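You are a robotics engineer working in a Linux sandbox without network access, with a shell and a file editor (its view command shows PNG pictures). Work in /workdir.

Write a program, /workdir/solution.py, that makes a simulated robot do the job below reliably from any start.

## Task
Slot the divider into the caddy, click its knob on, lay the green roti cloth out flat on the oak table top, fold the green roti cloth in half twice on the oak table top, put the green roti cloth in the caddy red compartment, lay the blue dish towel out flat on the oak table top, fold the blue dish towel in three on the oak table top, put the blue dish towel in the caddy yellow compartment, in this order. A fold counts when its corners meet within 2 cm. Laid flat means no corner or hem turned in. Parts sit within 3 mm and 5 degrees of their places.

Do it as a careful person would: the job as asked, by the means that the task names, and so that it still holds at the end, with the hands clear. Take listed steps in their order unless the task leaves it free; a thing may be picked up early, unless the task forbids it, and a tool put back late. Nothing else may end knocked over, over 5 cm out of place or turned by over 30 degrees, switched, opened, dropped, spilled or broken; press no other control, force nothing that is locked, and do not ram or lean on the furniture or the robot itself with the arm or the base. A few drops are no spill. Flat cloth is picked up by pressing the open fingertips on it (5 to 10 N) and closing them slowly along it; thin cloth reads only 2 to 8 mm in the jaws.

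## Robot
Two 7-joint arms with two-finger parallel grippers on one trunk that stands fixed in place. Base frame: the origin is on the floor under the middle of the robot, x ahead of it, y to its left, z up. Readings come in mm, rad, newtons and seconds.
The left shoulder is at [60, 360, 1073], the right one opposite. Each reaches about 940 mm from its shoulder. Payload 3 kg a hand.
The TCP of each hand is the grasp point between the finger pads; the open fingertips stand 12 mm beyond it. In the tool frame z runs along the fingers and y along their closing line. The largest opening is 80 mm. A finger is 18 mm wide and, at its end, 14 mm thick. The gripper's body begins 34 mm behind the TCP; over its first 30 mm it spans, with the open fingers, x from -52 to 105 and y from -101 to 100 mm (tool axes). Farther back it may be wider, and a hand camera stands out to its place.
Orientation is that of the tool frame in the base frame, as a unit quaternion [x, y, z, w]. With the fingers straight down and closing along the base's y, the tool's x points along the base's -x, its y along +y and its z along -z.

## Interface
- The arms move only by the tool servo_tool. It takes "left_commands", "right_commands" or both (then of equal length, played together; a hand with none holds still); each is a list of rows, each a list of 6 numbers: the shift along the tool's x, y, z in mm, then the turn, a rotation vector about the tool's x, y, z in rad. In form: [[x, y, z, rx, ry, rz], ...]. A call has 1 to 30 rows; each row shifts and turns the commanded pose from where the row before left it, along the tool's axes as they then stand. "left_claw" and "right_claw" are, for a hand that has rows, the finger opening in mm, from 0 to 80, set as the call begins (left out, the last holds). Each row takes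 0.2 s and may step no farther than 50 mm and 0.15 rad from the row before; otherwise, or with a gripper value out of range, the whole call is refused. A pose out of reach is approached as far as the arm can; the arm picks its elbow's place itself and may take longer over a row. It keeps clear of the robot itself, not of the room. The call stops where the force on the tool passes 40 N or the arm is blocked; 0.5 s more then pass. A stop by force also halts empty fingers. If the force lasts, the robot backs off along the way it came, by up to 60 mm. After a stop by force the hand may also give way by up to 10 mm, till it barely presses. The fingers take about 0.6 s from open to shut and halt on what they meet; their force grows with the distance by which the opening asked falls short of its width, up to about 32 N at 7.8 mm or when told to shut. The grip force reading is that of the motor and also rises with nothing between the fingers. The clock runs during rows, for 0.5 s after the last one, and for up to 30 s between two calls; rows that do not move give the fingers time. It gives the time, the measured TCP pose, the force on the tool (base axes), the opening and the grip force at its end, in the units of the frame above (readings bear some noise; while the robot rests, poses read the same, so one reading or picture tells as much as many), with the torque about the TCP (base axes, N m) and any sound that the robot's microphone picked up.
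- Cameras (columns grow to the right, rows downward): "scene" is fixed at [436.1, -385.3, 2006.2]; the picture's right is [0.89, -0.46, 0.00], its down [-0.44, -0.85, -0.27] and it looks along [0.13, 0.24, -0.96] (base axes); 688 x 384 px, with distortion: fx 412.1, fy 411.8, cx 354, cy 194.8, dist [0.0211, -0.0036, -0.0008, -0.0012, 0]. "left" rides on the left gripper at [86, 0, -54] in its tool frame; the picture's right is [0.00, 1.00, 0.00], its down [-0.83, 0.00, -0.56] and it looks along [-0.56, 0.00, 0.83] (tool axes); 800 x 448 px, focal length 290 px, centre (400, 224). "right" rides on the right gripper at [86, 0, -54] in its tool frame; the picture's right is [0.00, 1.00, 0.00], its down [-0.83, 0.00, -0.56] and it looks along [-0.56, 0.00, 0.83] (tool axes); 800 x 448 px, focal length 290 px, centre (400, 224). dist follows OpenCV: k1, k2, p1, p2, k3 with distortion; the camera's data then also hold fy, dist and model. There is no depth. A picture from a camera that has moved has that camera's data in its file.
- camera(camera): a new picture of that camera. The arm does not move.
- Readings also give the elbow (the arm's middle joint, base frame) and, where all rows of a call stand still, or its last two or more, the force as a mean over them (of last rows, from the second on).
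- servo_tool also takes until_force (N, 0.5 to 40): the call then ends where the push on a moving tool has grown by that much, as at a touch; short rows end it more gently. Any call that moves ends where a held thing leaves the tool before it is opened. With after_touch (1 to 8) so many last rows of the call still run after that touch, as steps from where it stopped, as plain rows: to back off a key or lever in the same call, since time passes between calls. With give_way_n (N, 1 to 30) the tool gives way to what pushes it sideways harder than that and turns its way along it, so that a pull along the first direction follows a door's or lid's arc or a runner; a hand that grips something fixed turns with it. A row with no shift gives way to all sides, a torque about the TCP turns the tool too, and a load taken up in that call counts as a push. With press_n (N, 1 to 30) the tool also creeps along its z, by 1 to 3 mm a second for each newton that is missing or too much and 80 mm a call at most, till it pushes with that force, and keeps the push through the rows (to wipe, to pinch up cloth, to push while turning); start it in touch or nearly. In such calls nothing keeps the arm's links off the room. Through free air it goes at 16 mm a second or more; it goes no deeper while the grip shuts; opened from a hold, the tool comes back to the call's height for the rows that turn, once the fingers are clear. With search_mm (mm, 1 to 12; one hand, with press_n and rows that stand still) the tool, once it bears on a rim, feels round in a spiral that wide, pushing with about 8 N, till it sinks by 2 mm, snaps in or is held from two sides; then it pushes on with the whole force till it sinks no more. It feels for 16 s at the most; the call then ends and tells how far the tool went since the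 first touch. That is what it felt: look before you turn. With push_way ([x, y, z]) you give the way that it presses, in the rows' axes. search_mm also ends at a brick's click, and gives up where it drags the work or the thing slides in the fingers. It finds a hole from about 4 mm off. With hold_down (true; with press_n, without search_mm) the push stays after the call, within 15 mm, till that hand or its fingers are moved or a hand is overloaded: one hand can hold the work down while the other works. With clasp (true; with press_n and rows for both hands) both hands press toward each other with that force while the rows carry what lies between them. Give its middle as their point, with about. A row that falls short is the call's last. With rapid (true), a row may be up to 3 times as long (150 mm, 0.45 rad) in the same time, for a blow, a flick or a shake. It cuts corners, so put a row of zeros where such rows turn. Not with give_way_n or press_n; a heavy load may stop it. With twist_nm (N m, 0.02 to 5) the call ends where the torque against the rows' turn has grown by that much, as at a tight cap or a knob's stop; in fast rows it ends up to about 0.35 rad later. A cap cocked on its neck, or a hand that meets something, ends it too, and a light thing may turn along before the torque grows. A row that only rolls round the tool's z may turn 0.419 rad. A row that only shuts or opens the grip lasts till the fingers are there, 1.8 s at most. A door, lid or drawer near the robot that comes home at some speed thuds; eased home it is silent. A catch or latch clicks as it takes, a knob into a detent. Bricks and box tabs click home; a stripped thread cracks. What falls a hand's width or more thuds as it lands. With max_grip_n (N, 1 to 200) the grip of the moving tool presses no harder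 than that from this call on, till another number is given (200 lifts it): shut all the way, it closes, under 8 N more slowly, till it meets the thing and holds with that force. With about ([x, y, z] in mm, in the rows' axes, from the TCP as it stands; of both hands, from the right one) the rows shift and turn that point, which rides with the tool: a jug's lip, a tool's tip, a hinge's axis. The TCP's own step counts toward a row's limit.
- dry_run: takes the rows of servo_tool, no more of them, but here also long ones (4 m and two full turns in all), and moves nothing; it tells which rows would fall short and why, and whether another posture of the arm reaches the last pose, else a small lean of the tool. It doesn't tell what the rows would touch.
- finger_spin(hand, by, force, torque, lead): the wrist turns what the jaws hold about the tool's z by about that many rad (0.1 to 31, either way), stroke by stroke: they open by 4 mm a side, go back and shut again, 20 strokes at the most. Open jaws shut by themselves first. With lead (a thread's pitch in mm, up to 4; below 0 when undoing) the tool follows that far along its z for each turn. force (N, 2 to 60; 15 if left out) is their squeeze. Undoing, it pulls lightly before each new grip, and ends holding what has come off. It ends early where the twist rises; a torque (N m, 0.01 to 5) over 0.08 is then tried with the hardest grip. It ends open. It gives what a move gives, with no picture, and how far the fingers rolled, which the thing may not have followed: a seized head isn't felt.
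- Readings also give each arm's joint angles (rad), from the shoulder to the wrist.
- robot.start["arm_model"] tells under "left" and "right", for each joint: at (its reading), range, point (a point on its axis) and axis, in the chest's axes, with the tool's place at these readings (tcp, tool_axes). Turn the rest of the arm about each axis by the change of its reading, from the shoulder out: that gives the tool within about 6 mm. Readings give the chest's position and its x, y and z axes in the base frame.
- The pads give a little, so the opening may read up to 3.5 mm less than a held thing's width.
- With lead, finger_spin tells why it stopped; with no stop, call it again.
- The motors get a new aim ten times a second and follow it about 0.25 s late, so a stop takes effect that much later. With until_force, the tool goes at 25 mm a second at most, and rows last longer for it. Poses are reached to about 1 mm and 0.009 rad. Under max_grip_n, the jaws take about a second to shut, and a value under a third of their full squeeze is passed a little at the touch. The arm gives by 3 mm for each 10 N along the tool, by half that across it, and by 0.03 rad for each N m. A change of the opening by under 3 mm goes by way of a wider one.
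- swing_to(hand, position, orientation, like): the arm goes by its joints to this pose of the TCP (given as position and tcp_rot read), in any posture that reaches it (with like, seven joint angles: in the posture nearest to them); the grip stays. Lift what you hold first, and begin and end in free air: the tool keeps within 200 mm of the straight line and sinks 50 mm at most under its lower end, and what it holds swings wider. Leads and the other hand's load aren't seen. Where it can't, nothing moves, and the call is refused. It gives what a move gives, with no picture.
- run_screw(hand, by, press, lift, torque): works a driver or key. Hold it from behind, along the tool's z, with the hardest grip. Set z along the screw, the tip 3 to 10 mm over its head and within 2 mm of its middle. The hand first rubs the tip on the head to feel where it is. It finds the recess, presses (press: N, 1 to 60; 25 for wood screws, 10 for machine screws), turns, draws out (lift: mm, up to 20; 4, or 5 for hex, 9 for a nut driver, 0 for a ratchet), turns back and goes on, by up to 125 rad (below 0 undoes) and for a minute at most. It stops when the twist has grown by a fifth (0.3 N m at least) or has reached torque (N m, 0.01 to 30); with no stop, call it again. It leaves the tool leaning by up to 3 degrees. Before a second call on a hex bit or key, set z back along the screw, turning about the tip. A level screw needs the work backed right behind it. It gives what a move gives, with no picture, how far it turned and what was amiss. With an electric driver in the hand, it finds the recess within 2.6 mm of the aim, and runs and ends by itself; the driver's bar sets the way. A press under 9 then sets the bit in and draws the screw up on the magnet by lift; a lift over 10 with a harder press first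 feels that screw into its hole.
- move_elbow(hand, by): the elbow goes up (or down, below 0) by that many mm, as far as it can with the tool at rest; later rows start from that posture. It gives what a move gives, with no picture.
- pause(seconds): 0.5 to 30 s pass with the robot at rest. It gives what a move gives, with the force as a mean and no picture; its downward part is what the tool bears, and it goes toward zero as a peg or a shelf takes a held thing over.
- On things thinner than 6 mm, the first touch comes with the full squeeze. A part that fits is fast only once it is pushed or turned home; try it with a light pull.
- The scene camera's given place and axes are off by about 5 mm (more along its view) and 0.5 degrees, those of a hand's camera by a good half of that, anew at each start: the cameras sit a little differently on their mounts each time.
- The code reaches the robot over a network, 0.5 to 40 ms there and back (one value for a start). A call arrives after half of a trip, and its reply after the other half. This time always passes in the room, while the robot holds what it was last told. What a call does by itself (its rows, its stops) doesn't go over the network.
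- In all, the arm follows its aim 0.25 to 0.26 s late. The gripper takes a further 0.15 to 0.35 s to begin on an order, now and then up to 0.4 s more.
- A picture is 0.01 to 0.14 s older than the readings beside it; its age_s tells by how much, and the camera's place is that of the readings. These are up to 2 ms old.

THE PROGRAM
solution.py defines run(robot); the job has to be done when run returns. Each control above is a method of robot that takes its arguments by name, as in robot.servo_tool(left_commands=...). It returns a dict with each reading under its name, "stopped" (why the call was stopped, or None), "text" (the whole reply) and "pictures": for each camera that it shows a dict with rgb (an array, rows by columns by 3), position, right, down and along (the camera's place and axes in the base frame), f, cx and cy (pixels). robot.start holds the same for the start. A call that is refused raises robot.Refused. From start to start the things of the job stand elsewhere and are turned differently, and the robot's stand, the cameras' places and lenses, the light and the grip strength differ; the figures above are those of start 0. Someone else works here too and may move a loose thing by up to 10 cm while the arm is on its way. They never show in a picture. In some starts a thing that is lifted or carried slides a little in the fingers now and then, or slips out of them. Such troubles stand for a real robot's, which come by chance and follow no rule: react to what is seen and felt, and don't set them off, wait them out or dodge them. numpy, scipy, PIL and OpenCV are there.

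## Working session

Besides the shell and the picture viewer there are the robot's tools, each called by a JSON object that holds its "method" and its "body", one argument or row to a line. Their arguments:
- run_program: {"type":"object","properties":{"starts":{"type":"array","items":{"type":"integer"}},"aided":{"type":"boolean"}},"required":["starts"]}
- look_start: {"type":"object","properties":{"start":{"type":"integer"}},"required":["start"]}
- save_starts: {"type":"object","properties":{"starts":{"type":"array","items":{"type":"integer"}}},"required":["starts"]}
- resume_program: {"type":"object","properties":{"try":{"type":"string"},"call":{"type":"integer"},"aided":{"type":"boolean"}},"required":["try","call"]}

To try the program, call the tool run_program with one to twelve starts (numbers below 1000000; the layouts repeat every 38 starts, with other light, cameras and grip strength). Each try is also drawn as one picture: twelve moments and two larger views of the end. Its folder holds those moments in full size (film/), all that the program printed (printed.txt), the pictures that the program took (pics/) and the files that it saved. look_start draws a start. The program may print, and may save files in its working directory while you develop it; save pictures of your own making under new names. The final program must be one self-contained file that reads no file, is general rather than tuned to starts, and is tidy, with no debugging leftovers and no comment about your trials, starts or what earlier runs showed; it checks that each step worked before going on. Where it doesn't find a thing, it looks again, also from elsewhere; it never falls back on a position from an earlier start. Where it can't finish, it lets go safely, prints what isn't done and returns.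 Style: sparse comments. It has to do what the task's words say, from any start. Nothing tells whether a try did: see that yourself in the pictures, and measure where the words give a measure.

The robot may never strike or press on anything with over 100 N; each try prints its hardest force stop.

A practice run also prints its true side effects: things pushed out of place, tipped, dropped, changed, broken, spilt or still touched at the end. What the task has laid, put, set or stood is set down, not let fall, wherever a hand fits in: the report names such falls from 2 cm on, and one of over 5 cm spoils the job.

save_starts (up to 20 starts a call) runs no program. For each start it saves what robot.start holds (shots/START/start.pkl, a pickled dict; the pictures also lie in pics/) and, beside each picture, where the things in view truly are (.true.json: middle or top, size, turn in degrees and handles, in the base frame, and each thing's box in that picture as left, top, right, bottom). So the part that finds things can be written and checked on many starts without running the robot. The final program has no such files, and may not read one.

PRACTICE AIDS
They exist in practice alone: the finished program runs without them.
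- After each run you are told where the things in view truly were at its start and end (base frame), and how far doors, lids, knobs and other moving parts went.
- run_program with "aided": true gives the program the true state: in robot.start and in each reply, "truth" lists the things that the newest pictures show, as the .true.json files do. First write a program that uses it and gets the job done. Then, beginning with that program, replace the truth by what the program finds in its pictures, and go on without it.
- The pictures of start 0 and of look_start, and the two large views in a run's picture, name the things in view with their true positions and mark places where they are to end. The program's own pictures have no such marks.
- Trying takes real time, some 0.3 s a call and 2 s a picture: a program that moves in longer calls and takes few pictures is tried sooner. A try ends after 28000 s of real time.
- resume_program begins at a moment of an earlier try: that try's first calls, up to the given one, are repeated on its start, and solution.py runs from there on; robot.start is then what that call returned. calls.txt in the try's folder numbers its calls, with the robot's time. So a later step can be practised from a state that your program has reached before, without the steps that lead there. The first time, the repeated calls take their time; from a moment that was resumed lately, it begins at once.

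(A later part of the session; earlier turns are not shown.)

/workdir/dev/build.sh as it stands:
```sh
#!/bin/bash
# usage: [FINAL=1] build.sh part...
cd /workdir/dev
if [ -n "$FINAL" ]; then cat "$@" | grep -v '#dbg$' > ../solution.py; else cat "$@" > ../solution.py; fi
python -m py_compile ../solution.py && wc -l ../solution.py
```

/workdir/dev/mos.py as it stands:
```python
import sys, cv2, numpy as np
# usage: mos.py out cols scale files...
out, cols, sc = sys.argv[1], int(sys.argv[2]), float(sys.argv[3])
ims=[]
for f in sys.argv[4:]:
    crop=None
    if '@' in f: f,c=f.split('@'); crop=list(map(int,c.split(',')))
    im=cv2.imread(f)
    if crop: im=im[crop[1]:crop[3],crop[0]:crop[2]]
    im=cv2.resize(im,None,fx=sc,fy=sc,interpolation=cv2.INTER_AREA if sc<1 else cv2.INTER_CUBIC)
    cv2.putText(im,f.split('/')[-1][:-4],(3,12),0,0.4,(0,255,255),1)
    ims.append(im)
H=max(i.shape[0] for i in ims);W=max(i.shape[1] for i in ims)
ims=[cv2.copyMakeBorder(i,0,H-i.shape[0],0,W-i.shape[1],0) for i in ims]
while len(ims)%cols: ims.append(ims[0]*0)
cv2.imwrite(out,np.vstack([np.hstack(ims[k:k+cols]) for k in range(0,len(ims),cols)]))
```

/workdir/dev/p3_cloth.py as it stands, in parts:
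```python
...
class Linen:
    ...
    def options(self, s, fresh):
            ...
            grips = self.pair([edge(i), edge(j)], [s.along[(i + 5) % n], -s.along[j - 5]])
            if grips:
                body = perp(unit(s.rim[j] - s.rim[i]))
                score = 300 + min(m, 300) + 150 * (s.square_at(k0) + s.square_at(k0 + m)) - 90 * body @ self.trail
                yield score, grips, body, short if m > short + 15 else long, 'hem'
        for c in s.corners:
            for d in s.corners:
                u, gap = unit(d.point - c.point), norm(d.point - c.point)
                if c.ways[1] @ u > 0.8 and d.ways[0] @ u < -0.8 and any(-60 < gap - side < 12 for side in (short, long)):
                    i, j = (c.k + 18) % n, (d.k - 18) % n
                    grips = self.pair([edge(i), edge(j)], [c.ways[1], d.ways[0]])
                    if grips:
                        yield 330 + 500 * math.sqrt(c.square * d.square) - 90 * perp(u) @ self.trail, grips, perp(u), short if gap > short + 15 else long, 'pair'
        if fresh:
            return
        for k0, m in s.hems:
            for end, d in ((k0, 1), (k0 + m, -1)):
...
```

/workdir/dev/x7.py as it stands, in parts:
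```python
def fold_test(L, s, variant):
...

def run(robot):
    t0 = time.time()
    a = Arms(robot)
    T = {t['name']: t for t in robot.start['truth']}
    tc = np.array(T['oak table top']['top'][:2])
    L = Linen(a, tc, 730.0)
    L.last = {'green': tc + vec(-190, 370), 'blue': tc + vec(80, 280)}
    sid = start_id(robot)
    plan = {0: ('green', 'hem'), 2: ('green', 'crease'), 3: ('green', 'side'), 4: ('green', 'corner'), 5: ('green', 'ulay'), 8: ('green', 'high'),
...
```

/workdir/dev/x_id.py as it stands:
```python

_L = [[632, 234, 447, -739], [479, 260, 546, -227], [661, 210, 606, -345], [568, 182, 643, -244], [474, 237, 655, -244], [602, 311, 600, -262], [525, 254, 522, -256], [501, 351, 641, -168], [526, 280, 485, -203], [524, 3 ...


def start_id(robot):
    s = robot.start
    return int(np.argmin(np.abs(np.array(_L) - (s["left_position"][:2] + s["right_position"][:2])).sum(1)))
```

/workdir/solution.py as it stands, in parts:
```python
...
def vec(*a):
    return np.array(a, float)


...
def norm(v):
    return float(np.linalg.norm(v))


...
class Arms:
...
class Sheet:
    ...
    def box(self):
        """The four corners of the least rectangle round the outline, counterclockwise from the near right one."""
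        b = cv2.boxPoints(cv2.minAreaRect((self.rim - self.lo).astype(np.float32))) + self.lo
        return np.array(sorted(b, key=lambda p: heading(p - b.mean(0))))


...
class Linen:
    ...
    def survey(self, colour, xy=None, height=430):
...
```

```bash
cd /workdir && cat > dev/mock.py <<'E'
import sys, os, pickle, json, glob, numpy as np, importlib.util
from scipy.spatial.transform import Rotation as Rot
class Refused(Exception): pass
class Mock:
    Refused = Refused
    def __init__(s, sid, views):
        s.start = pickle.load(open(f'/workdir/shots/{sid}/start.pkl','rb'))
        T={}
        for c in ['scene','left','right']:
            for t in json.load(open(f'/workdir/shots/{sid}/pics/000_{c}.true.json'))['things']: T.setdefault(t['name'],t)
        s.start['truth']=list(T.values())
        s.r={k:v for k,v in s.start.items() if k not in('pictures','truth')}
        s.r['stopped']=None; s.r['text']=''
        s.views=views; s.k=0
    def servo_tool(s, **kw):
        n=0
        for h in('left','right'):
            rows=kw.get(h+'_commands')
            if not rows: continue
            assert 1<=len(rows)<=30 and n in (0,len(rows)); n=len(rows)
            p=np.array(s.r[h+'_position']); R=Rot.from_quat(s.r[h+'_tcp_rot'])
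            k=3 if kw.get('rapid') else 1
            for r in rows:
                assert np.linalg.norm(r[:3])<=50*k and np.linalg.norm(r[3:])<=0.15*k, r
                p=p+R.apply(r[:3]); R=R*Rot.from_rotvec(r[3:])
            s.r[h+'_position']=p.tolist(); s.r[h+'_tcp_rot']=R.as_quat().tolist()
            if h+'_claw' in kw: s.r[h+'_width']=max(1.3,kw[h+'_claw'])
        s.r['clock']+=0.2*n+0.5
        return dict(s.r)
    def camera(s, camera):
        import inspect
        names=[f.function for f in inspect.stack()[:4]]
        if 'survey' in names: s.k+=1
        d=pickle.load(open(s.views[(s.k-1)%len(s.views)],'rb'))[0]
        p,A=d['told']
        return {'pictures':{camera:dict(rgb=d['rgb'],position=p,right=A[:,0],down=A[:,1],along=A[:,2],f=d['f'],cx=400,cy=224)}}
if __name__=='__main__':
    os.makedirs('/tmp/mock',exist_ok=True); os.chdir('/tmp/mock')
    spec=importlib.util.spec_from_file_location('sol','/workdir/solution.py'); m=importlib.util.module_from_spec(spec); spec.loader.exec_module(m)
    for a in sys.argv[1:]:
        sid=int(a.split('start')[1])
        r=Mock(sid,sorted(glob.glob(f'/workdir/runs/{a}/v*.pkl')))
        print('==',a); m.run(r); print('clock',r.r['clock'])
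E
sed -i "s/^def run(robot):/def run(robot):/" dev/x7.py
python - <<'E'
import sys; sys.path.insert(0,'/workdir/dev')
import os, glob, importlib.util, numpy as np
from mock import Mock
os.makedirs('/tmp/mock',exist_ok=True); os.chdir('/tmp/mock')
spec=importlib.util.spec_from_file_location('sol','/workdir/solution.py'); m=importlib.util.module_from_spec(spec); spec.loader.exec_module(m)
for sid in (2,3,4,5,15,20,21,22,30,36):
    r=Mock(sid,sorted(glob.glob(f'/workdir/runs/008_start{sid}/v*.pkl')))
    print('==',sid)
    try: m.run(r)
    except Exception as e:
        import traceback; traceback.print_exc()
    print('clock',r.r['clock'])
r=Mock(2,['/workdir/runs/008_start2/v05.pkl'])
a=m.Arms(r); L=m.Linen(a,(680,-50),730.)
s=L.survey('green',m.vec(500,100))
print(s.box())
for v in ('hem','crease','side','corner','ulay','high'): m.fold_test(L,s,v)
E
```

```text
== 2
one [1.3] one [1.3] | 83 [293 298] FOLD crease [1.3, 1.3] real 3
clock 65.6
== 3
one [1.3] one [1.3] | 34 [176 353] pair [1.3, 1.3] -1 203 358 | 26 [184 219] one [1.3] | 31 [145 329] skew [1.3, 1.3] +1 251 406 | 32 [173 351] pair [1.3, 1.3] -1 186 341 | 35 [164 310] skew [1.3, 1.3] -1 210 365 | 34 [176 353] real 5
clock 162.90000000000012
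== 4
one [1.3] one [1.3] | 59 [242 286] hem [1.3, 1.3] -1 223 378 | 32 [219 227] one [1.3] | 26 [116 322] skew [1.3, 1.3] -1 262 417 | 40 [176 367] pair [1.3, 1.3] +1 260 415 | 41 [181 366] pair [1.3, 1.3] -1 237 392 | 59 [242 286] real 5
clock 159.90000000000012
== 5
one [1.3] one [1.3] | 50 [248 294] hem [1.3, 1.3] -1 242 397 | 19 [143 231] pair [1.3, 1.3] -1 179 334 | 27 [107 346] skew [1.3, 1.3] -1 263 418 | 26 [102 345] skew [1.3, 1.3] -1 260 415 | 49 [246 293] hem [1.3, 1.3] -1 241 396 | 50 [248 294] real 5
clock 154.00000000000006
== 15
| 27 [143 297] one [1.3] | 40 [168 327] hem [1.3, 1.3] -1 159 314 | 39 [187 308] pair [1.3, 1.3] +1 180 335 | 79 [256 378] hem [1.3, 1.3] -1 206 361 | 58 [203 396] hem [1.3, 1.3] +1 318 473 | 27 [143 297] real 3
clock 131.70000000000005
== 20
| 24 [142 293] one [1.3] | 27 [145 305] pair [1.3, 1.3] +1 188 343 | 30 [135 321] skew [1.3, 1.3] -1 220 375 | 59 [253 354] hem [1.3, 1.3] -1 301 456 | 78 [256 364] hem [1.3, 1.3] +1 204 359 | 24 [142 293] real 4
clock 127.30000000000003
== 21
| 24 [137 266] one [1.3] | 33 [158 317] pair [1.3, 1.3] +1 195 350 | 63 [280 297] hem [1.3, 1.3] -1 202 357 | 65 [277 303] hem [1.3, 1.3] -1 204 359 | 65 [278 304] hem [1.3, 1.3] -1 209 364 | 24 [137 266] real 3
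clock 134.50000000000006
== 22
| 24 [171 232] one [1.3] | 27 [180 237] one [1.3] | 33 [139 323] pair [1.3, 1.3] -1 184 339 | 34 [137 322] pair [1.3, 1.3] +1 213 368 | 57 [181 391] hem [1.3, 1.3] -1 297 452 | 24 [171 232] real 3
clock 124.30000000000003
== 30
| 20 [122 270] one [1.3] | 31 [109 396] skew [1.3, 1.3] +1 293 448 | 27 [105 401] skew [1.3, 1.3] -1 244 399 | 26 [108 401] one [1.3] | 21 [115 306] skew [1.3, 1.3] +1 192 347 | 20 [122 270] real 4
clock 128.00000000000006
== 36
| 22 [140 251] one [1.3] | 28 [136 322] skew [1.3, 1.3] -1 212 367 | 75 [227 379] hem [1.3, 1.3] +1 288 443 | 81 [213 399] hem [1.3, 1.3] -1 325 480 | 76 [206 395] hem [1.3, 1.3] +1 335 490 | 22 [140 251] real 4
clock 122.30000000000003
[[365.93460846 -60.97393799]
 [664.79223633 -68.98822021]
 [672.66571045 224.6171875 ]
 [373.80807495 232.63146973]]
FOLD hem [1.3, 1.3] FOLD crease [1.3, 1.3] FOLD side [1.3, 1.3] FOLD corner [1.3, 1.3] FOLD ulay [1.3, 1.3] FOLD high [1.3, 1.3] 
```

```bash
cd /workdir && python - <<'E'
import re
p='dev/p3_cloth.py'; s=open(p).read()
s=s.replace("if c.ways[1] @ u > 0.8 and d.ways[0] @ u < -0.8 and any(","if c.square * d.square > 0.07 and c.ways[1] @ u > 0.8 and d.ways[0] @ u < -0.8 and any(")
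open(p,'w').write(s)
E
dev/build.sh p0_core.py x_id.py x_dbg.py p1_sheet.py p3_cloth.py x7.py
```

```text
617 ../solution.py
```

{"method": "run_program", "body": {
  "starts": [0,2,3,4,5,8,15,20,21,22,30,36],
  "aided": true
}}

```text
start 0: the program crashed; ended at 98 s after 53 calls; force stops 2, the hardest at 43 N; side effects: none; picture: runs/010_start0/film.png
truly, at the start (base frame, mm): caddy divider middle [790.0, -328.0, 767.0], turned -12.0 degrees; divider knob middle [767.0, -152.0, 742.0], turned -93.0 degrees; green roti cloth middle [480.0, 359.0, 746.0]; oak table top top [680.0, -50.0, 730.0], turned -90.0 degrees; caddy red compartment top [530.0, -467.0, 736.0], turned -90.0 degrees; blue dish towel middle [772.0, 228.0, 751.0]; caddy yellow compartment top [530.0, -280.0, 736.0], turned -90.0 degrees; linen caddy middle [530.0, -378.0, 755.0], turned -90.0 degrees
truly, at the end (base frame, mm): caddy divider middle [790.0, -328.0, 767.0], turned -12.0 degrees; divider knob middle [767.0, -152.0, 742.0], turned -93.0 degrees; green roti cloth middle [487.0, -115.0, 754.0]; oak table top top [680.0, -50.0, 730.0], turned -90.0 degrees; caddy red compartment top [530.0, -467.0, 736.0], turned -90.0 degrees; blue dish towel middle [815.0, 369.0, 750.0]; caddy yellow compartment top [530.0, -280.0, 736.0], turned -90.0 degrees; linen caddy middle [530.0, -378.0, 755.0], turned -90.0 degrees; divider holder middle [790.0, -328.0, 741.0], turned -102.0 degrees
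one [2.7] one [3.6] | 17 [124 247] one [2.1] | 17 [131 239] one [0.0] | 22 [170 233] skew [0.0, 0.0] | 19 [157 224] one Traceback (most recent call last):
  File "<frozen runpy>", line 203, in _run_module_as_main
  File "<frozen runpy>", line 88, in _run_code
  File "solution.py", line 611, in run
    s = L.flatten(colour, 5, colour == 'blue')
  File "solution.py", line 516, in flatten
    self.last[colour] = self.trawl(s, vec(x, self.table[1] - 90), vec(x, self.table[1] + 340))
                        ~~~~~~~~~~^^^^^^^^^^^^^^^^^^^^^^^^^^^^^^^^^^^^^^^^^^^^^^^^^^^^^^^^^^^^
  File "solution.py", line 486, in trawl
    if not self.pinch({'left': (p, R)}, 40):
           ~~~~~~~~~~^^^^^^^^^^^^^^^^^^^^^^
  File "solution.py", line 374, in pinch
    a.move(over(110), over(40), over(14), over(5), claw=opening)
    ~~~~~~^^^^^^^^^^^^^^^^^^^^^^^^^^^^^^^^^^^^^^^^^^^^^^^^^^^^^^
  File "solution.py", line 201, in move
    return self.play(self.route(stops, step), **options)
           ~~~~~~~~~^^^^^^^^^^^^^^^^^^^^^^^^^^^^^^^^^^^^
  File "solution.py", line 189, in play
    self.read = self.robot.servo_tool(**args)
                ~~~~~~~~~~~~~~~~~~~~~^^^^^^^^
           ~~~~~~~~~~~~^^
Refused: row 1 steps farther than a row can; nothing moved

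start 2: the program ran to its end; ended at 149 s after 71 calls; force stops 4, the hardest at 41 N; side effects: none; picture: runs/010_start2/film.png
truly, at the start (base frame, mm): caddy divider middle [736.0, -348.0, 767.0], turned -2.0 degrees; divider knob middle [766.0, -163.0, 742.0], turned -95.0 degrees; green roti cloth middle [488.0, 326.0, 748.0]; oak table top top [680.0, -50.0, 730.0], turned -90.0 degrees; caddy red compartment top [530.0, -467.0, 736.0], turned -90.0 degrees; blue dish towel middle [746.0, 284.0, 749.0]; caddy yellow compartment top [530.0, -280.0, 736.0], turned -90.0 degrees; linen caddy middle [530.0, -378.0, 755.0], turned -90.0 degrees; divider holder middle [736.0, -348.0, 741.0], turned -92.0 degrees
truly, at the end (base frame, mm): caddy divider middle [736.0, -348.0, 767.0], turned -2.0 degrees; divider knob middle [766.0, -163.0, 742.0], turned -95.0 degrees; green roti cloth middle [477.0, -123.0, 751.0]; oak table top top [680.0, -50.0, 730.0], turned -90.0 degrees; blue dish towel middle [824.0, 370.0, 758.0]; caddy yellow compartment top [544.0, -275.0, 736.0], turned -92.0 degrees; linen caddy middle [541.0, -372.0, 755.0], turned -92.0 degrees; divider holder middle [736.0, -348.0, 741.0], turned -92.0 degrees
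one [1.9] one [2.1] | 20 [137 224] one [3.1] | 20 [184 196] one [0.0] | 20 [186 196] one [0.0] | 20 [187 195] one [0.1] | 20 [186 196] one [0.1] | 20 [186 198] real 506

start 3: the program ran to its end; ended at 179 s after 101 calls; force stops 0; side effects: none; picture: runs/010_start3/film.png
truly, at the start (base frame, mm): caddy divider middle [824.0, -290.0, 767.0], turned 1.0 degrees; divider knob middle [891.0, -233.0, 742.0], turned -30.0 degrees; green roti cloth middle [514.0, 340.0, 749.0]; oak table top top [730.0, -50.0, 730.0], turned -90.0 degrees; caddy red compartment top [580.0, -467.0, 736.0], turned -90.0 degrees; blue dish towel middle [775.0, 154.0, 747.0]; caddy yellow compartment top [580.0, -280.0, 736.0], turned -90.0 degrees; linen caddy middle [580.0, -378.0, 755.0], turned -90.0 degrees; divider holder middle [824.0, -290.0, 741.0], turned -89.0 degrees
truly, at the end (base frame, mm): caddy divider middle [824.0, -290.0, 767.0], turned 1.0 degrees; divider knob middle [891.0, -233.0, 742.0], turned -30.0 degrees; green roti cloth middle [551.0, 85.0, 732.0]; oak table top top [730.0, -50.0, 730.0], turned -90.0 degrees; caddy red compartment top [580.0, -467.0, 736.0], turned -90.0 degrees; blue dish towel middle [851.0, 147.0, 746.0]; caddy yellow compartment top [580.0, -280.0, 736.0], turned -90.0 degrees; linen caddy middle [580.0, -378.0, 755.0], turned -90.0 degrees; divider holder middle [824.0, -290.0, 741.0], turned -89.0 degrees
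one [2.3] one [1.9] | 30 [142 348] skew [1.7, 2.0] +1 308 371 | 42 [199 405] hem [2.0, 2.1] -1 234 244 | 81 [291 300] hem [2.0, 1.7] +1 243 248 | 80 [297 298] hem [2.6, 2.4] -1 243 257 | 84 [294 295] FOLD side [1.9, 0.2] real 870

start 4: the program ran to its end; ended at 151 s after 87 calls; force stops 2, the hardest at 40 N; side effects: none; picture: runs/010_start4/film.png
truly, at the start (base frame, mm): caddy divider middle [688.0, -251.0, 767.0], turned 4.0 degrees; divider knob middle [891.0, -215.0, 742.0], turned 141.0 degrees; green roti cloth middle [405.0, 388.0, 747.0]; oak table top top [630.0, 0.0, 730.0], turned -90.0 degrees; blue dish towel middle [793.0, 269.0, 747.0]; caddy yellow compartment top [480.0, -230.0, 736.0], turned -90.0 degrees; divider holder middle [688.0, -251.0, 741.0], turned -86.0 degrees; linen caddy middle [480.0, -328.0, 755.0], turned -90.0 degrees
truly, at the end (base frame, mm): caddy divider middle [688.0, -251.0, 767.0], turned 4.0 degrees; divider knob middle [891.0, -215.0, 742.0], turned 141.0 degrees; green roti cloth middle [466.0, 109.0, 732.0]; oak table top top [630.0, 0.0, 730.0], turned -90.0 degrees; caddy red compartment top [480.0, -417.0, 736.0], turned -90.0 degrees; blue dish towel middle [811.0, 375.0, 748.0]; caddy yellow compartment top [480.0, -230.0, 736.0], turned -90.0 degrees; linen caddy middle [480.0, -328.0, 755.0], turned -90.0 degrees
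one [2.2] one [2.9] | 16 [113 262] one [2.3] | 42 [184 404] skew [0.1, 2.1] | 42 [185 404] skew [1.9, 25.9] | 40 [179 402] skew [2.0, 1.9] +1 324 369 | 50 [298 302] hem [1.6, 2.2] -1 255 269 | 30 [250 287] real 697

start 5: the program ran to its end; ended at 164 s after 93 calls; force stops 0; side effects: none; picture: runs/010_start5/film.png
truly, at the start (base frame, mm): caddy divider middle [713.0, -208.0, 767.0], turned 4.0 degrees; divider knob middle [868.0, -225.0, 742.0], turned 97.0 degrees; green roti cloth middle [453.0, 317.0, 751.0]; oak table top top [630.0, 0.0, 730.0], turned -90.0 degrees; caddy red compartment top [480.0, -417.0, 736.0], turned -90.0 degrees; blue dish towel middle [770.0, 308.0, 749.0]; caddy yellow compartment top [480.0, -230.0, 736.0], turned -90.0 degrees; linen caddy middle [480.0, -328.0, 755.0], turned -90.0 degrees; divider holder middle [713.0, -208.0, 741.0], turned -86.0 degrees
truly, at the end (base frame, mm): caddy divider middle [713.0, -208.0, 767.0], turned 4.0 degrees; divider knob middle [868.0, -225.0, 742.0], turned 97.0 degrees; green roti cloth middle [578.0, 140.0, 734.0]; oak table top top [630.0, 0.0, 730.0], turned -90.0 degrees; caddy red compartment top [480.0, -417.0, 736.0], turned -90.0 degrees; blue dish towel middle [818.0, 381.0, 749.0]; caddy yellow compartment top [480.0, -230.0, 736.0], turned -90.0 degrees; linen caddy middle [480.0, -328.0, 755.0], turned -90.0 degrees; divider holder middle [713.0, -208.0, 741.0], turned -86.0 degrees
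one [1.7] one [2.4] | 11 [131 135] one [2.4] | 37 [153 361] skew [2.9, 4.1] +1 239 255 | 32 [137 363] hem [3.8, 10.4] -1 152 169 | 60 [264 281] hem [2.3, 2.5] +1 170 178 | 66 [260 289] hem [0.0, 0.0] | 66 [260 289] real 850

start 8: the program crashed; ended at 20 s after 8 calls; force stops 0; side effects: roti cloth is still touched; picture: runs/010_start8/film.png
truly, at the start (base frame, mm): caddy divider middle [769.0, -218.0, 767.0], turned 3.0 degrees; divider knob middle [871.0, -135.0, 742.0], turned -139.0 degrees; green roti cloth middle [511.0, 290.0, 747.0]; oak table top top [680.0, -50.0, 730.0], turned -90.0 degrees; caddy red compartment top [530.0, -467.0, 736.0], turned -90.0 degrees; blue dish towel middle [784.0, 245.0, 745.0]; caddy yellow compartment top [530.0, -280.0, 736.0], turned -90.0 degrees; linen caddy middle [530.0, -378.0, 755.0], turned -90.0 degrees; divider holder middle [769.0, -218.0, 741.0], turned -87.0 degrees
truly, at the end (base frame, mm): caddy divider middle [769.0, -218.0, 767.0], turned 3.0 degrees; divider knob middle [871.0, -135.0, 742.0], turned -139.0 degrees; green roti cloth middle [501.0, -104.0, 907.0]; oak table top top [680.0, -50.0, 730.0], turned -90.0 degrees; caddy red compartment top [530.0, -467.0, 736.0], turned -90.0 degrees; blue dish towel middle [784.0, 245.0, 745.0]; caddy yellow compartment top [530.0, -280.0, 736.0], turned -90.0 degrees; linen caddy middle [530.0, -378.0, 755.0], turned -90.0 degrees; divider holder middle [769.0, -218.0, 741.0], turned -87.0 degrees
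one [2.4] Traceback (most recent call last):
  File "<frozen runpy>", line 203, in _run_module_as_main
  File "<frozen runpy>", line 88, in _run_code
  File "solution.py", line 600, in run
    L.last['green'] = L.trawl(s, vec(tc[0] - 200, tc[1] - 110), vec(tc[0] - 200, tc[1] + 320))
                      ~~~~~~~^^^^^^^^^^^^^^^^^^^^^^^^^^^^^^^^^^^^^^^^^^^^^^^^^^^^^^^^^^^^^^^^^
  File "solution.py", line 490, in trawl
    a.move(a.shifted(['left'], UP * 250), {'left': (self.over(start, hang + 40), R)}, step=40)
    ~~~~~~^^^^^^^^^^^^^^^^^^^^^^^^^^^^^^^^^^^^^^^^^^^^^^^^^^^^^^^^^^^^^^^^^^^^^^^^^^^^^^^^^^^^
  File "solution.py", line 201, in move
    return self.play(self.route(stops, step), **options)
           ~~~~~~~~~^^^^^^^^^^^^^^^^^^^^^^^^^^^^^^^^^^^^
  File "solution.py", line 189, in play
    self.read = self.robot.servo_tool(**args)
                ~~~~~~~~~~~~~~~~~~~~~^^^^^^^^
           ~~~~~~~~~~~~^^
Refused: row 1 steps farther than a row can; nothing moved

start 15: the program ran to its end; ended at 132 s after 86 calls; force stops 0; side effects: none; picture: runs/010_start15/film.png
truly, at the start (base frame, mm): caddy divider middle [711.0, -221.0, 767.0], turned 0.0 degrees; divider knob middle [839.0, -25.0, 742.0], turned -12.0 degrees; green roti cloth middle [473.0, 384.0, 748.0]; oak table top top [630.0, 0.0, 730.0], turned -90.0 degrees; blue dish towel middle [705.0, 340.0, 746.0]; caddy yellow compartment top [480.0, -230.0, 736.0], turned -90.0 degrees; divider holder middle [711.0, -221.0, 741.0], turned -90.0 degrees; linen caddy middle [480.0, -328.0, 755.0], turned -90.0 degrees
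truly, at the end (base frame, mm): caddy divider middle [711.0, -221.0, 767.0], turned 0.0 degrees; divider knob middle [839.0, -25.0, 742.0], turned -12.0 degrees; green roti cloth middle [416.0, -271.0, 761.0]; oak table top top [630.0, 0.0, 730.0], turned -90.0 degrees; caddy red compartment top [480.0, -417.0, 736.0], turned -90.0 degrees; blue dish towel middle [440.0, 200.0, 732.0]; caddy yellow compartment top [480.0, -230.0, 736.0], turned -90.0 degrees; linen caddy middle [480.0, -328.0, 755.0], turned -90.0 degrees; divider holder middle [711.0, -221.0, 741.0], turned -90.0 degrees
| 27 [143 297] one [3.5] | 33 [158 354] skew [2.8, 3.2] +1 218 290 | 60 [234 389] hem [2.8, 2.4] -1 316 337 | 77 [255 413] hem [0.0, 0.0] | 79 [255 417] hem [0.0, 0.0] | 81 [257 421] FOLD hem [2.4, 0.0] real 602

start 20: the program ran to its end; ended at 89 s after 46 calls; force stops 4, the hardest at 50 N; side effects: none; picture: runs/010_start20/film.png
truly, at the start (base frame, mm): caddy divider middle [853.0, -250.0, 767.0], turned 21.0 degrees; divider knob middle [755.0, -48.0, 742.0], turned -9.0 degrees; green roti cloth middle [513.0, 357.0, 747.0]; oak table top top [680.0, -50.0, 730.0], turned -90.0 degrees; caddy red compartment top [530.0, -467.0, 736.0], turned -90.0 degrees; blue dish towel middle [762.0, 247.0, 747.0]; caddy yellow compartment top [530.0, -280.0, 736.0], turned -90.0 degrees; linen caddy middle [530.0, -378.0, 755.0], turned -90.0 degrees
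truly, at the end (base frame, mm): caddy divider middle [853.0, -250.0, 767.0], turned 21.0 degrees; divider knob middle [755.0, -48.0, 742.0], turned -9.0 degrees; green roti cloth middle [484.0, -292.0, 765.0]; oak table top top [680.0, -50.0, 730.0], turned -90.0 degrees; caddy red compartment top [538.0, -462.0, 736.0], turned -92.0 degrees; blue dish towel middle [496.0, -125.0, 758.0]; caddy yellow compartment top [543.0, -275.0, 736.0], turned -92.0 degrees; linen caddy middle [541.0, -372.0, 755.0], turned -92.0 degrees; divider holder middle [853.0, -250.0, 741.0], turned -69.0 degrees
| 24 [143 292] one [4.7] | 19 [162 168] one [0.2] | 24 [179 203] one [0.1] | 21 [171 191] one [0.2] | 21 [171 202] one [0.1] | 21 [171 201] real 373

start 21: the program ran to its end; ended at 124 s after 68 calls; force stops 0; side effects: none; picture: runs/010_start21/film.png
truly, at the start (base frame, mm): caddy divider middle [754.0, -296.0, 767.0], turned -4.0 degrees; divider knob middle [855.0, -189.0, 742.0], turned -3.0 degrees; green roti cloth middle [461.0, 388.0, 747.0]; oak table top top [680.0, -50.0, 730.0], turned -90.0 degrees; caddy red compartment top [530.0, -467.0, 736.0], turned -90.0 degrees; blue dish towel middle [787.0, 184.0, 749.0]; caddy yellow compartment top [530.0, -280.0, 736.0], turned -90.0 degrees; linen caddy middle [530.0, -378.0, 755.0], turned -90.0 degrees; divider holder middle [754.0, -296.0, 741.0], turned -94.0 degrees
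truly, at the end (base frame, mm): caddy divider middle [754.0, -296.0, 767.0], turned -4.0 degrees; divider knob middle [855.0, -189.0, 742.0], turned -3.0 degrees; green roti cloth middle [467.0, -312.0, 761.0]; oak table top top [680.0, -50.0, 730.0], turned -90.0 degrees; caddy red compartment top [530.0, -467.0, 736.0], turned -90.0 degrees; blue dish towel middle [609.0, 122.0, 734.0]; caddy yellow compartment top [530.0, -280.0, 736.0], turned -90.0 degrees; linen caddy middle [530.0, -378.0, 755.0], turned -90.0 degrees; divider holder middle [754.0, -296.0, 741.0], turned -94.0 degrees
| 24 [138 266] one [2.8] | 47 [172 458] hem [2.3, 9.8] +1 188 210 | 81 [271 375] hem [2.0, 2.2] -1 326 354 | 98 [265 389] FOLD side [1.1, 1.6] real 610

start 22: the program ran to its end; ended at 151 s after 72 calls; force stops 1, the hardest at 40 N; side effects: none; picture: runs/010_start22/film.png
truly, at the start (base frame, mm): caddy divider middle [754.0, -245.0, 767.0], turned -3.0 degrees; divider knob middle [896.0, -83.0, 742.0], turned -88.0 degrees; green roti cloth middle [478.0, 306.0, 746.0]; oak table top top [680.0, -50.0, 730.0], turned -90.0 degrees; caddy red compartment top [530.0, -467.0, 736.0], turned -90.0 degrees; blue dish towel middle [807.0, 216.0, 749.0]; caddy yellow compartment top [530.0, -280.0, 736.0], turned -90.0 degrees; linen caddy middle [530.0, -378.0, 755.0], turned -90.0 degrees; divider holder middle [754.0, -245.0, 741.0], turned -93.0 degrees; turmeric cup middle [625.0, 625.0, 753.0], turned -90.0 degrees; saffron cup middle [710.0, 625.0, 753.0], turned -90.0 degrees
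truly, at the end (base frame, mm): caddy divider middle [754.0, -245.0, 767.0], turned -3.0 degrees; divider knob middle [896.0, -83.0, 742.0], turned -88.0 degrees; green roti cloth middle [456.0, 401.0, 745.0]; oak table top top [680.0, -50.0, 730.0], turned -90.0 degrees; caddy red compartment top [530.0, -467.0, 736.0], turned -90.0 degrees; blue dish towel middle [675.0, 70.0, 735.0]; caddy yellow compartment top [530.0, -280.0, 736.0], turned -90.0 degrees; linen caddy middle [530.0, -378.0, 755.0], turned -90.0 degrees; divider holder middle [754.0, -245.0, 741.0], turned -93.0 degrees
| 24 [171 232] one [1.8] | 27 [180 238] one [4.3] | 36 [142 354] skew [2.6, 2.3] -1 281 435 | 41 [177 388] skew [1.9, 37.5] | 41 [179 388] skew [1.9, 2.6] +1 244 334 | 74 [260 381] real 753

start 30: the program ran to its end; ended at 150 s after 84 calls; force stops 0; side effects: none; picture: runs/010_start30/film.png
truly, at the start (base frame, mm): caddy divider middle [749.0, -257.0, 767.0], turned 1.0 degrees; divider knob middle [879.0, -144.0, 742.0], turned -118.0 degrees; green roti cloth middle [508.0, 381.0, 747.0]; oak table top top [680.0, 0.0, 730.0], turned -90.0 degrees; caddy red compartment top [530.0, -417.0, 736.0], turned -90.0 degrees; blue dish towel middle [771.0, 338.0, 751.0]; caddy yellow compartment top [530.0, -230.0, 736.0], turned -90.0 degrees; linen caddy middle [530.0, -328.0, 755.0], turned -90.0 degrees; divider holder middle [749.0, -257.0, 741.0], turned -89.0 degrees
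truly, at the end (base frame, mm): caddy divider middle [748.0, -259.0, 767.0], turned 1.0 degrees; divider knob middle [879.0, -144.0, 742.0], turned -118.0 degrees; green roti cloth middle [466.0, -243.0, 759.0]; oak table top top [680.0, 0.0, 730.0], turned -90.0 degrees; caddy red compartment top [530.0, -417.0, 736.0], turned -90.0 degrees; blue dish towel middle [705.0, 129.0, 736.0]; caddy yellow compartment top [530.0, -230.0, 736.0], turned -90.0 degrees; linen caddy middle [530.0, -328.0, 755.0], turned -90.0 degrees; divider holder middle [749.0, -257.0, 741.0], turned -89.0 degrees
| 20 [122 270] one [2.8] | 39 [145 415] skew [1.8, 2.2] +1 287 369 | 48 [175 453] skew [2.6, 3.8] -1 322 362 | 21 [ 92 349] one [2.8] | 49 [173 456] skew [3.9, 2.4] +1 345 371 | 41 [152 454] real 698

start 36: the program ran to its end; ended at 155 s after 88 calls; force stops 0; side effects: none; picture: runs/010_start36/film.png
truly, at the start (base frame, mm): caddy divider middle [831.0, -333.0, 767.0], turned 26.0 degrees; divider knob middle [829.0, -52.0, 742.0], turned -8.0 degrees; green roti cloth middle [492.0, 300.0, 746.0]; oak table top top [730.0, -50.0, 730.0], turned -90.0 degrees; caddy red compartment top [580.0, -467.0, 736.0], turned -90.0 degrees; blue dish towel middle [824.0, 238.0, 750.0]; caddy yellow compartment top [580.0, -280.0, 736.0], turned -90.0 degrees
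truly, at the end (base frame, mm): caddy divider middle [831.0, -333.0, 767.0], turned 26.0 degrees; divider knob middle [834.0, -59.0, 742.0], turned -8.0 degrees; green roti cloth middle [509.0, -289.0, 769.0]; oak table top top [730.0, -50.0, 730.0], turned -90.0 degrees; caddy red compartment top [580.0, -467.0, 736.0], turned -90.0 degrees; blue dish towel middle [605.0, 139.0, 734.0]; caddy yellow compartment top [580.0, -280.0, 736.0], turned -90.0 degrees; linen caddy middle [580.0, -378.0, 755.0], turned -90.0 degrees; divider holder middle [831.0, -333.0, 741.0], turned -64.0 degrees
| 22 [142 247] one [3.0] | 34 [125 395] hem [2.1, 3.8] +1 173 193 | 38 [141 371] hem [9.8, 0.0] | 37 [138 365] pair [2.5, 2.7] +1 289 354 | 48 [135 395] hem [2.6, 1.2] -1 342 357 | 92 [257 384] FOLD high [1.3, 1.5] real 751
```

```bash
cd /workdir; ls runs/010_start21 runs/010_start36 runs/010_start3 | tr '\n' ' '; cat runs/010_start0/log.txt | cut -c1-330 | head -30
```

```text
runs/010_start21: c002_pinch1.png c003_laid1.png c004_open1.png c006_pinch.png c007_hang.png c008_laid.png c009_open.png c010_swept.png c012_pinch.png c013_hang.png c014_laid.png c015_open.png c016_swept.png c018_Fpinch.png c019_Fhang.png c020_Flaid.png c021_Fopen.png c022_Fswept.png calls.txt film film.png log.txt pics printed.txt s001_one.png s005_hem.png s011_hem.png s017_end.png s023_folded.png solution.py v001.pkl v005.pkl v011.pkl v017.pkl v023.pkl  runs/010_start3: c002_pinch1.png c003_laid1.png c004_open1.png c006_pinch1.png c007_laid1.png c008_open1.png c010_pinch.png c011_hang.png c012_laid.png c013_open.png c014_swept.png c016_pinch.png c017_hang.png c018_laid.png c019_open.png c020_swept.png c022_pinch.png c023_hang.png c024_laid.png c025_open.png c026_swept.png c028_pinch.png c029_hang.png c030_laid.png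 c031_open.png c032_swept.png calls.txt film film.png log.txt pics printed.txt s001_one.png s005_one.png s009_skew.png s015_hem.png s021_hem.png s027_hem.png s033_end.png s034_folded.png solution.py v001.pkl v005.pkl v009.pkl v015.pkl v021.pkl v027.pkl v033.pkl v034.pkl  runs/010_start36: c002_pinch1.png c003_laid1.png c004_open1.png c006_pinch.png c007_hang.png c008_laid.png c009_open.png c010_swept.png c013_pinch.png c014_hang.png c015_laid.png c016_open.png c017_swept.png c019_pinch.png c020_hang.png c021_laid.png c022_open.png c023_swept.png c025_Fpinch.png c026_Fhang.png c027_Flaid.png c028_Fopen.png c029_Fswept.png calls.txt film film.png log.txt pics printed.txt s001_one.png s005_hem.png s011_hem.png s012_pair.png s018_hem.png s024_end.png s030_folded.png solution.py v001.pkl v005.pkl v011.pkl v012.pkl v018.pkl v024.pkl v030.pkl down t 12.3 [] ('l', [496.4, 234.3, 747.8], [-0.2, -0.2, -0.2], 39.7) ('r', [481.4, -258.8, 960.2], [0.0, -0.2, -0.5], 80.0)
press t 13.3 [] ('l', [496.6, 234.5, 743.5], [-1.6, -0.4, 5.3], 39.7) ('r', [481.3, -258.7, 960.2], [-0.4, 0.0, -0.4], 80.0)
pinch t 19.6 [] ('l', [497.4, 234.5, 743.5], [-1.1, 0.3, 8.4], 2.7) ('r', [481.2, -258.8, 960.3], [0.4, -0.1, 0.7], 80.0)
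laid t 26.5 ['left hand out of reach, approached as far as the arm can: row 1 (row 1: the arm would meet the other arm; short by 36.0 mm and 0.14 rad)'] ('l', [479.3, -135.3, 1144.6], [-0.2, -0.3, -1.0], 2.7) ('r', [481.3, -258.7, 960.2], [0.3, -0.7, 0.4], 80.0)
down t 36.1 [] ('l', [717.9, 319.0, 746.1], [0.1, 0.0, 0.6], 40.1) ('r', [481.3, -258.8, 960.2], [-0.2, -0.2, 0.0], 80.0)
press t 37.1 [] ('l', [718.4, 319.1, 745.2], [-2.0, -0.6, 4.2], 39.7) ('r', [481.2, -258.8, 960.3], [-0.2, -0.4, -0.7], 80.0)
pinch t 43.4 [] ('l', [718.7, 319.6, 744.9], [-1.1, 0.7, 6.3], 3.6) ('r', [481.0, -258.9, 960.4], [-0.2, -0.1, -0.6], 80.0)
laid t 48.6 ['left hand out of reach, approached as far as the arm can: row 1 (row 1: the arm is stretched; short by 24.0 mm and 0.087 rad)'] ('l', [800.7, 397.2, 1168.8], [-0.5, -0.1, -0.6], 3.0) ('r', [481.0, -258.9, 960.4], [-0.6, 0.7, 0.6], 80.0)
survey green 17351 [124.7, 247.3] [] [(119, 0.01), (377, 0.0), (645, 0.01)]
down t 59.4 [] ('l', [497.3, 39.7, 745.5], [-0.6, 0.3, 0.5], 39.4) ('r', [481.1, -258.7, 960.3], [-0.2, -0.1, 0.0], 80.0)
press t 60.4 [] ('l', [497.7, 39.8, 743.5], [-1.7, 0.8, 7.4], 39.6) ('r', [481.0, -258.8, 960.4], [-0.6, 0.5, 0.3], 80.0)
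pinch t 62.3 [] ('l', [498.0, 39.4, 743.8], [-0.5, 0.4, 6.9], 2.1) ('r', [481.0, -258.8, 960.4], [-0.1, 0.0, 0.4], 80.0)
laid t 67.4 ['left hand out of reach, approached as far as the arm can: row 1 (row 1: the arm would meet the other arm; short by 27.0 mm and 0.0 rad)'] ('l', [495.7, -127.0, 1142.2], [-0.1, -0.6, -0.1], 2.1) ('r', [481.1, -259.0, 960.3], [0.9, -0.1, 0.4], 80.0)
survey green 17924 [131.2, 240.0] [] [(115, 0.1), (389, 0.01), (627, 0.32)]
down t 75.6 ['left hand out of reach, approached as far as the arm can: row 8 (row 8: the arm would meet the other arm; short by 7.0 mm and 0.017 rad)'] ('l', [459.0, -162.8, 856.3], [0.4, 0.0, -0.5], 39.8) ('r', [481.0, -259.3, 960.3], [-0.9, -0.5, 0.2], 80.0)
press t 76.5 [] ('l', [459.2, -162.3, 851.5], [-0.2, 0.1, 0.2], 39.8) ('r', [481.2, -258.7, 960.3], [0.3, 0.8, -0.4], 80.0)
pinch t 78.7 [] ('l', [459.4, -162.9, 839.4], [-0.3, 0.0, 0.1], 0.0) ('r', [481.2, -258.7, 960.3], [0.2, -0.1, -0.2], 80.0)
survey green 22387 [170.2, 233.8] [(148, 61)] [(148, 0.18), (450, 0.0), (716, 0.0)]
down t 84.3 ['stops so far: 1, the hardest at 40 N', 'stopped in row 4 (right hand): the force on the tool passed its limit at 40 N (the readings are from after the stop); the commanded pose is now the measured one'] ('l', [476.2, -123.3, 874.1], [-1.2, 0.4, 1.0], 43.9) ('r', [492.3, -239.8, 950.0], [-0.8, 1.1, 1.2], 44.1)
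press t 85.2 ['stops so far: 1, the hardest at 40 N'] ('l', [476.0, -123.6, 868.3], [-0.5, 0.3, -0.5], 43.9) ('r', [493.0, -241.4, 945.6], [0.8, 0.9, 0.3], 44.1)
pinch t 87.4 ['stops so far: 1, the hardest at 40 N'] ('l', [474.7, -123.0, 855.5], [-0.9, -0.3, 0.8], 0.0) ('r', [492.9, -241.1, 933.4], [0.3, 0.7, 0.0], 0.0)
survey green 19368 [157.7, 224.2] [] [(141, 0.17), (416, 0.0), (679, 0.0)]
```

```bash
cd /workdir && cat > dev/seq.py <<'E'
import sys, glob, cv2, numpy as np
# seq.py out scale rundirs... : one row of survey drawings per run
out, sc = sys.argv[1], float(sys.argv[2]); rows=[]; MAXC=int(1900//(680*sc))
for d in sys.argv[3:]:
    ims=[]
    for f in sorted(glob.glob(d+'/s[0-9]*.png')):
        im=cv2.imread(f)[130:]
        im=cv2.resize(im,None,fx=sc,fy=sc,interpolation=cv2.INTER_AREA)
        cv2.putText(im,d.split('start')[-1]+' '+f.split('/')[-1][1:-4],(3,12),0,0.45,(0,255,255),1); ims.append(im)
    for k in range(0,len(ims),MAXC): rows.append(np.hstack(ims[k:k+MAXC]))
W=max(r.shape[1] for r in rows)
cv2.imwrite(out,np.vstack([cv2.copyMakeBorder(r,0,2,0,W-r.shape[1],0) for r in rows]))
E
python dev/seq.py view/a.png 0.34 runs/010_start{3,4,5,15,21,22,30,36}
```

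```text
(no output)
```

View /workdir/view/a.png

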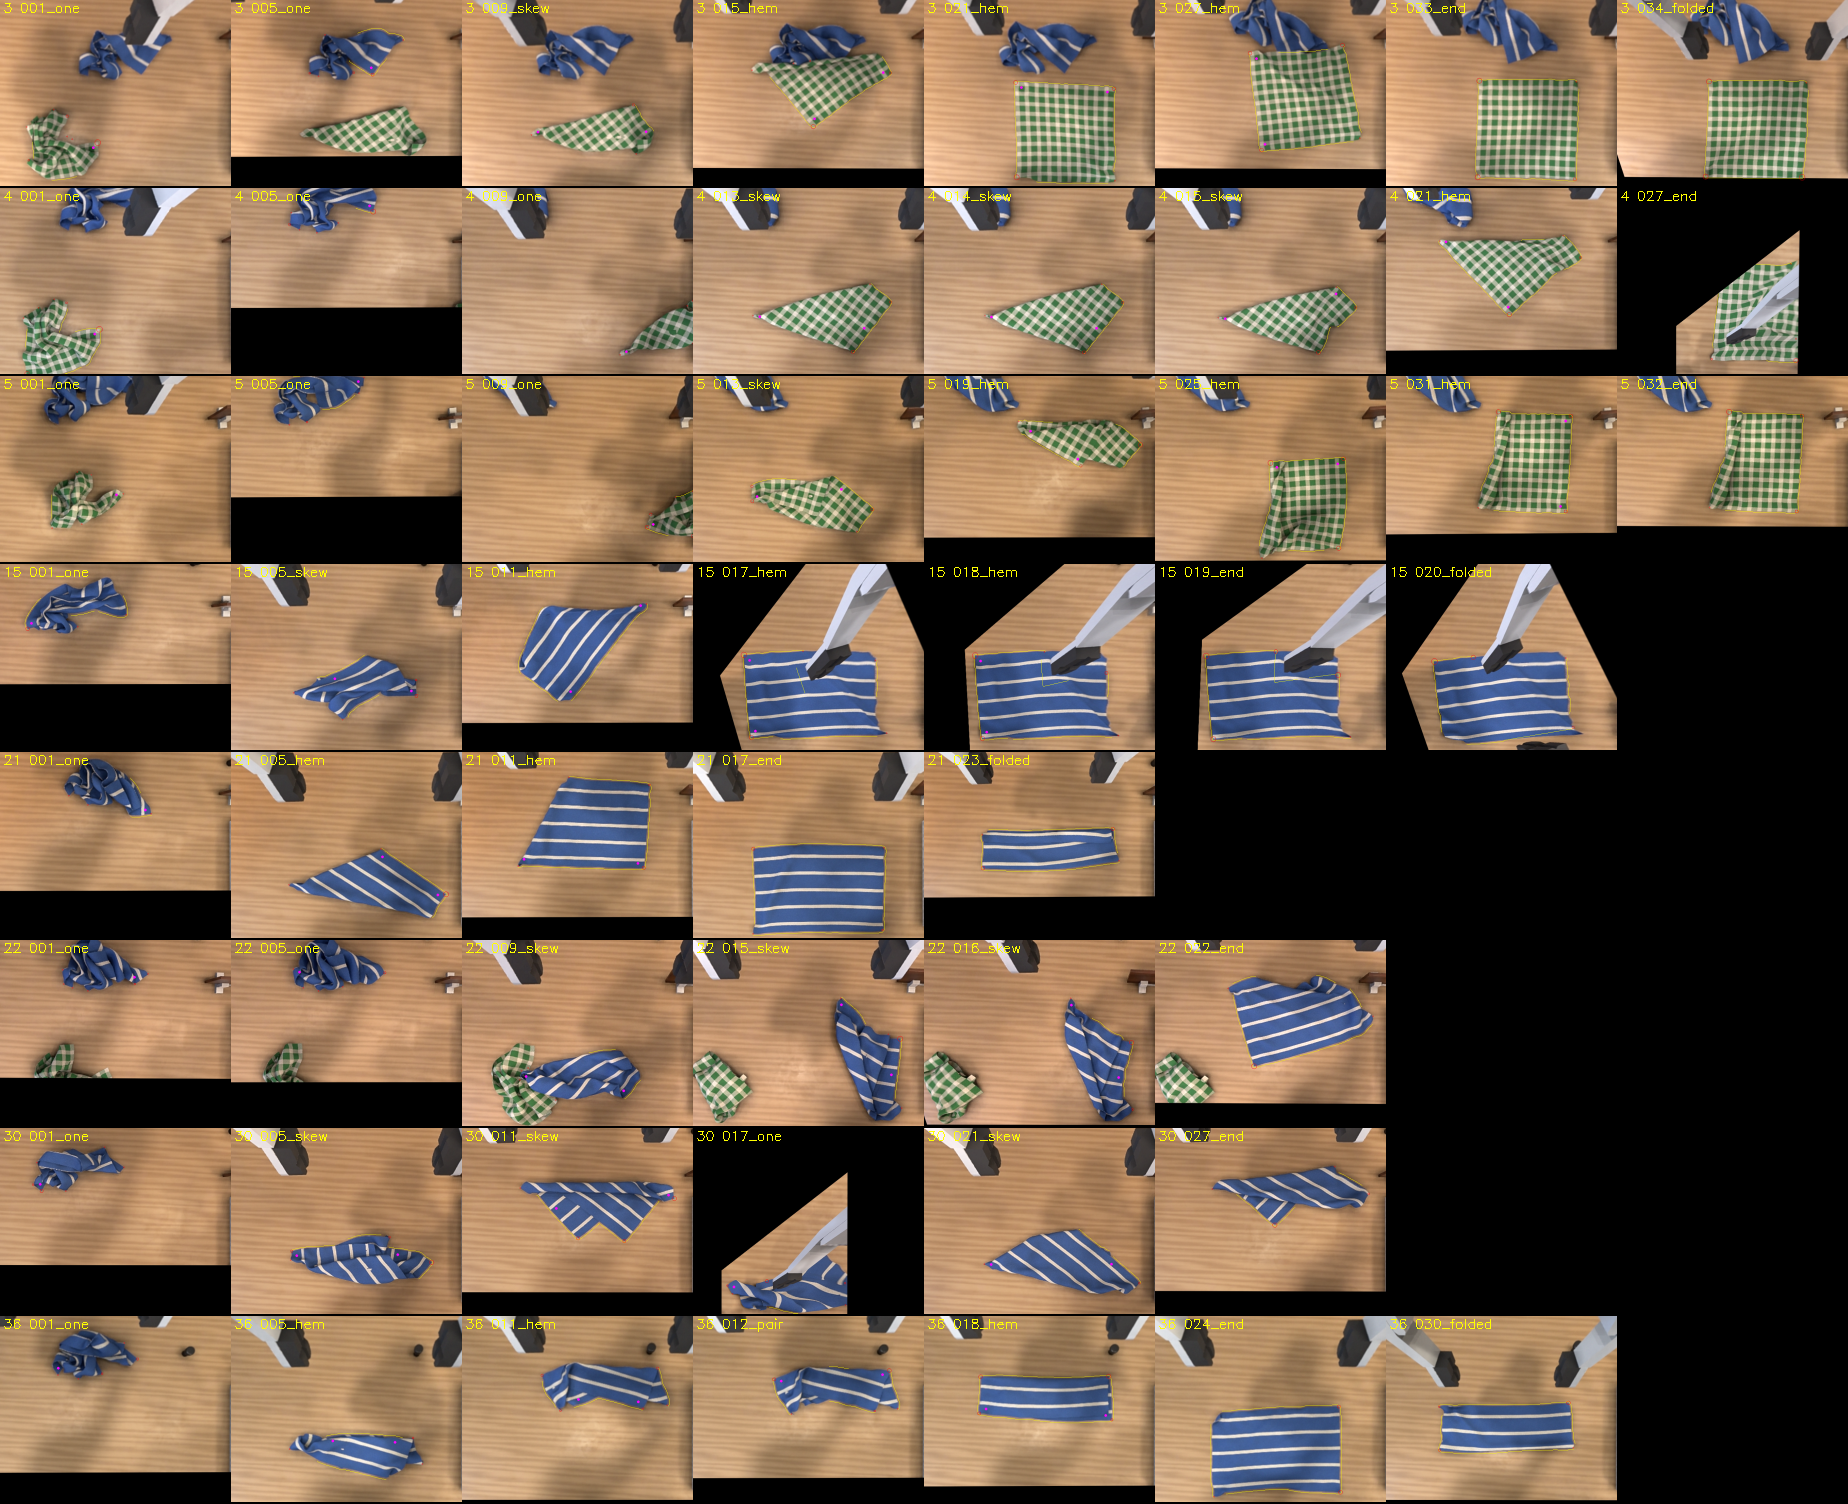

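```bash
cd /workdir && d=runs/010_start21; e=runs/010_start36; python dev/mos.py view/a.png 3 0.78 $d/c01[2-6]*.png $d/c018*.png $d/c019*.png $d/c02[012]*.png $e/c02[5-9]*.png; python dev/mos.py view/b.png 2 1.3 $d/s017*.png@60,300,680,676 $d/s023*.png@60,300,680,676 $e/s024*.png@60,300,680,676 $e/s030*.png@60,300,680,676
```

```text
[ WARN:0@0.015] global loadsave.cpp:275 findDecoder imread_('runs/010_start21/s017*.png'): can't open/read file: check file path/integrity
Traceback (most recent call last):
  File "/workdir/dev/mos.py", line 9, in <module>
    if crop: im=im[crop[1]:crop[3],crop[0]:crop[2]]
                ~~^^^^^^^^^^^^^^^^^^^^^^^^^^^^^^^^^
TypeError: 'NoneType' object is not subscriptable
```

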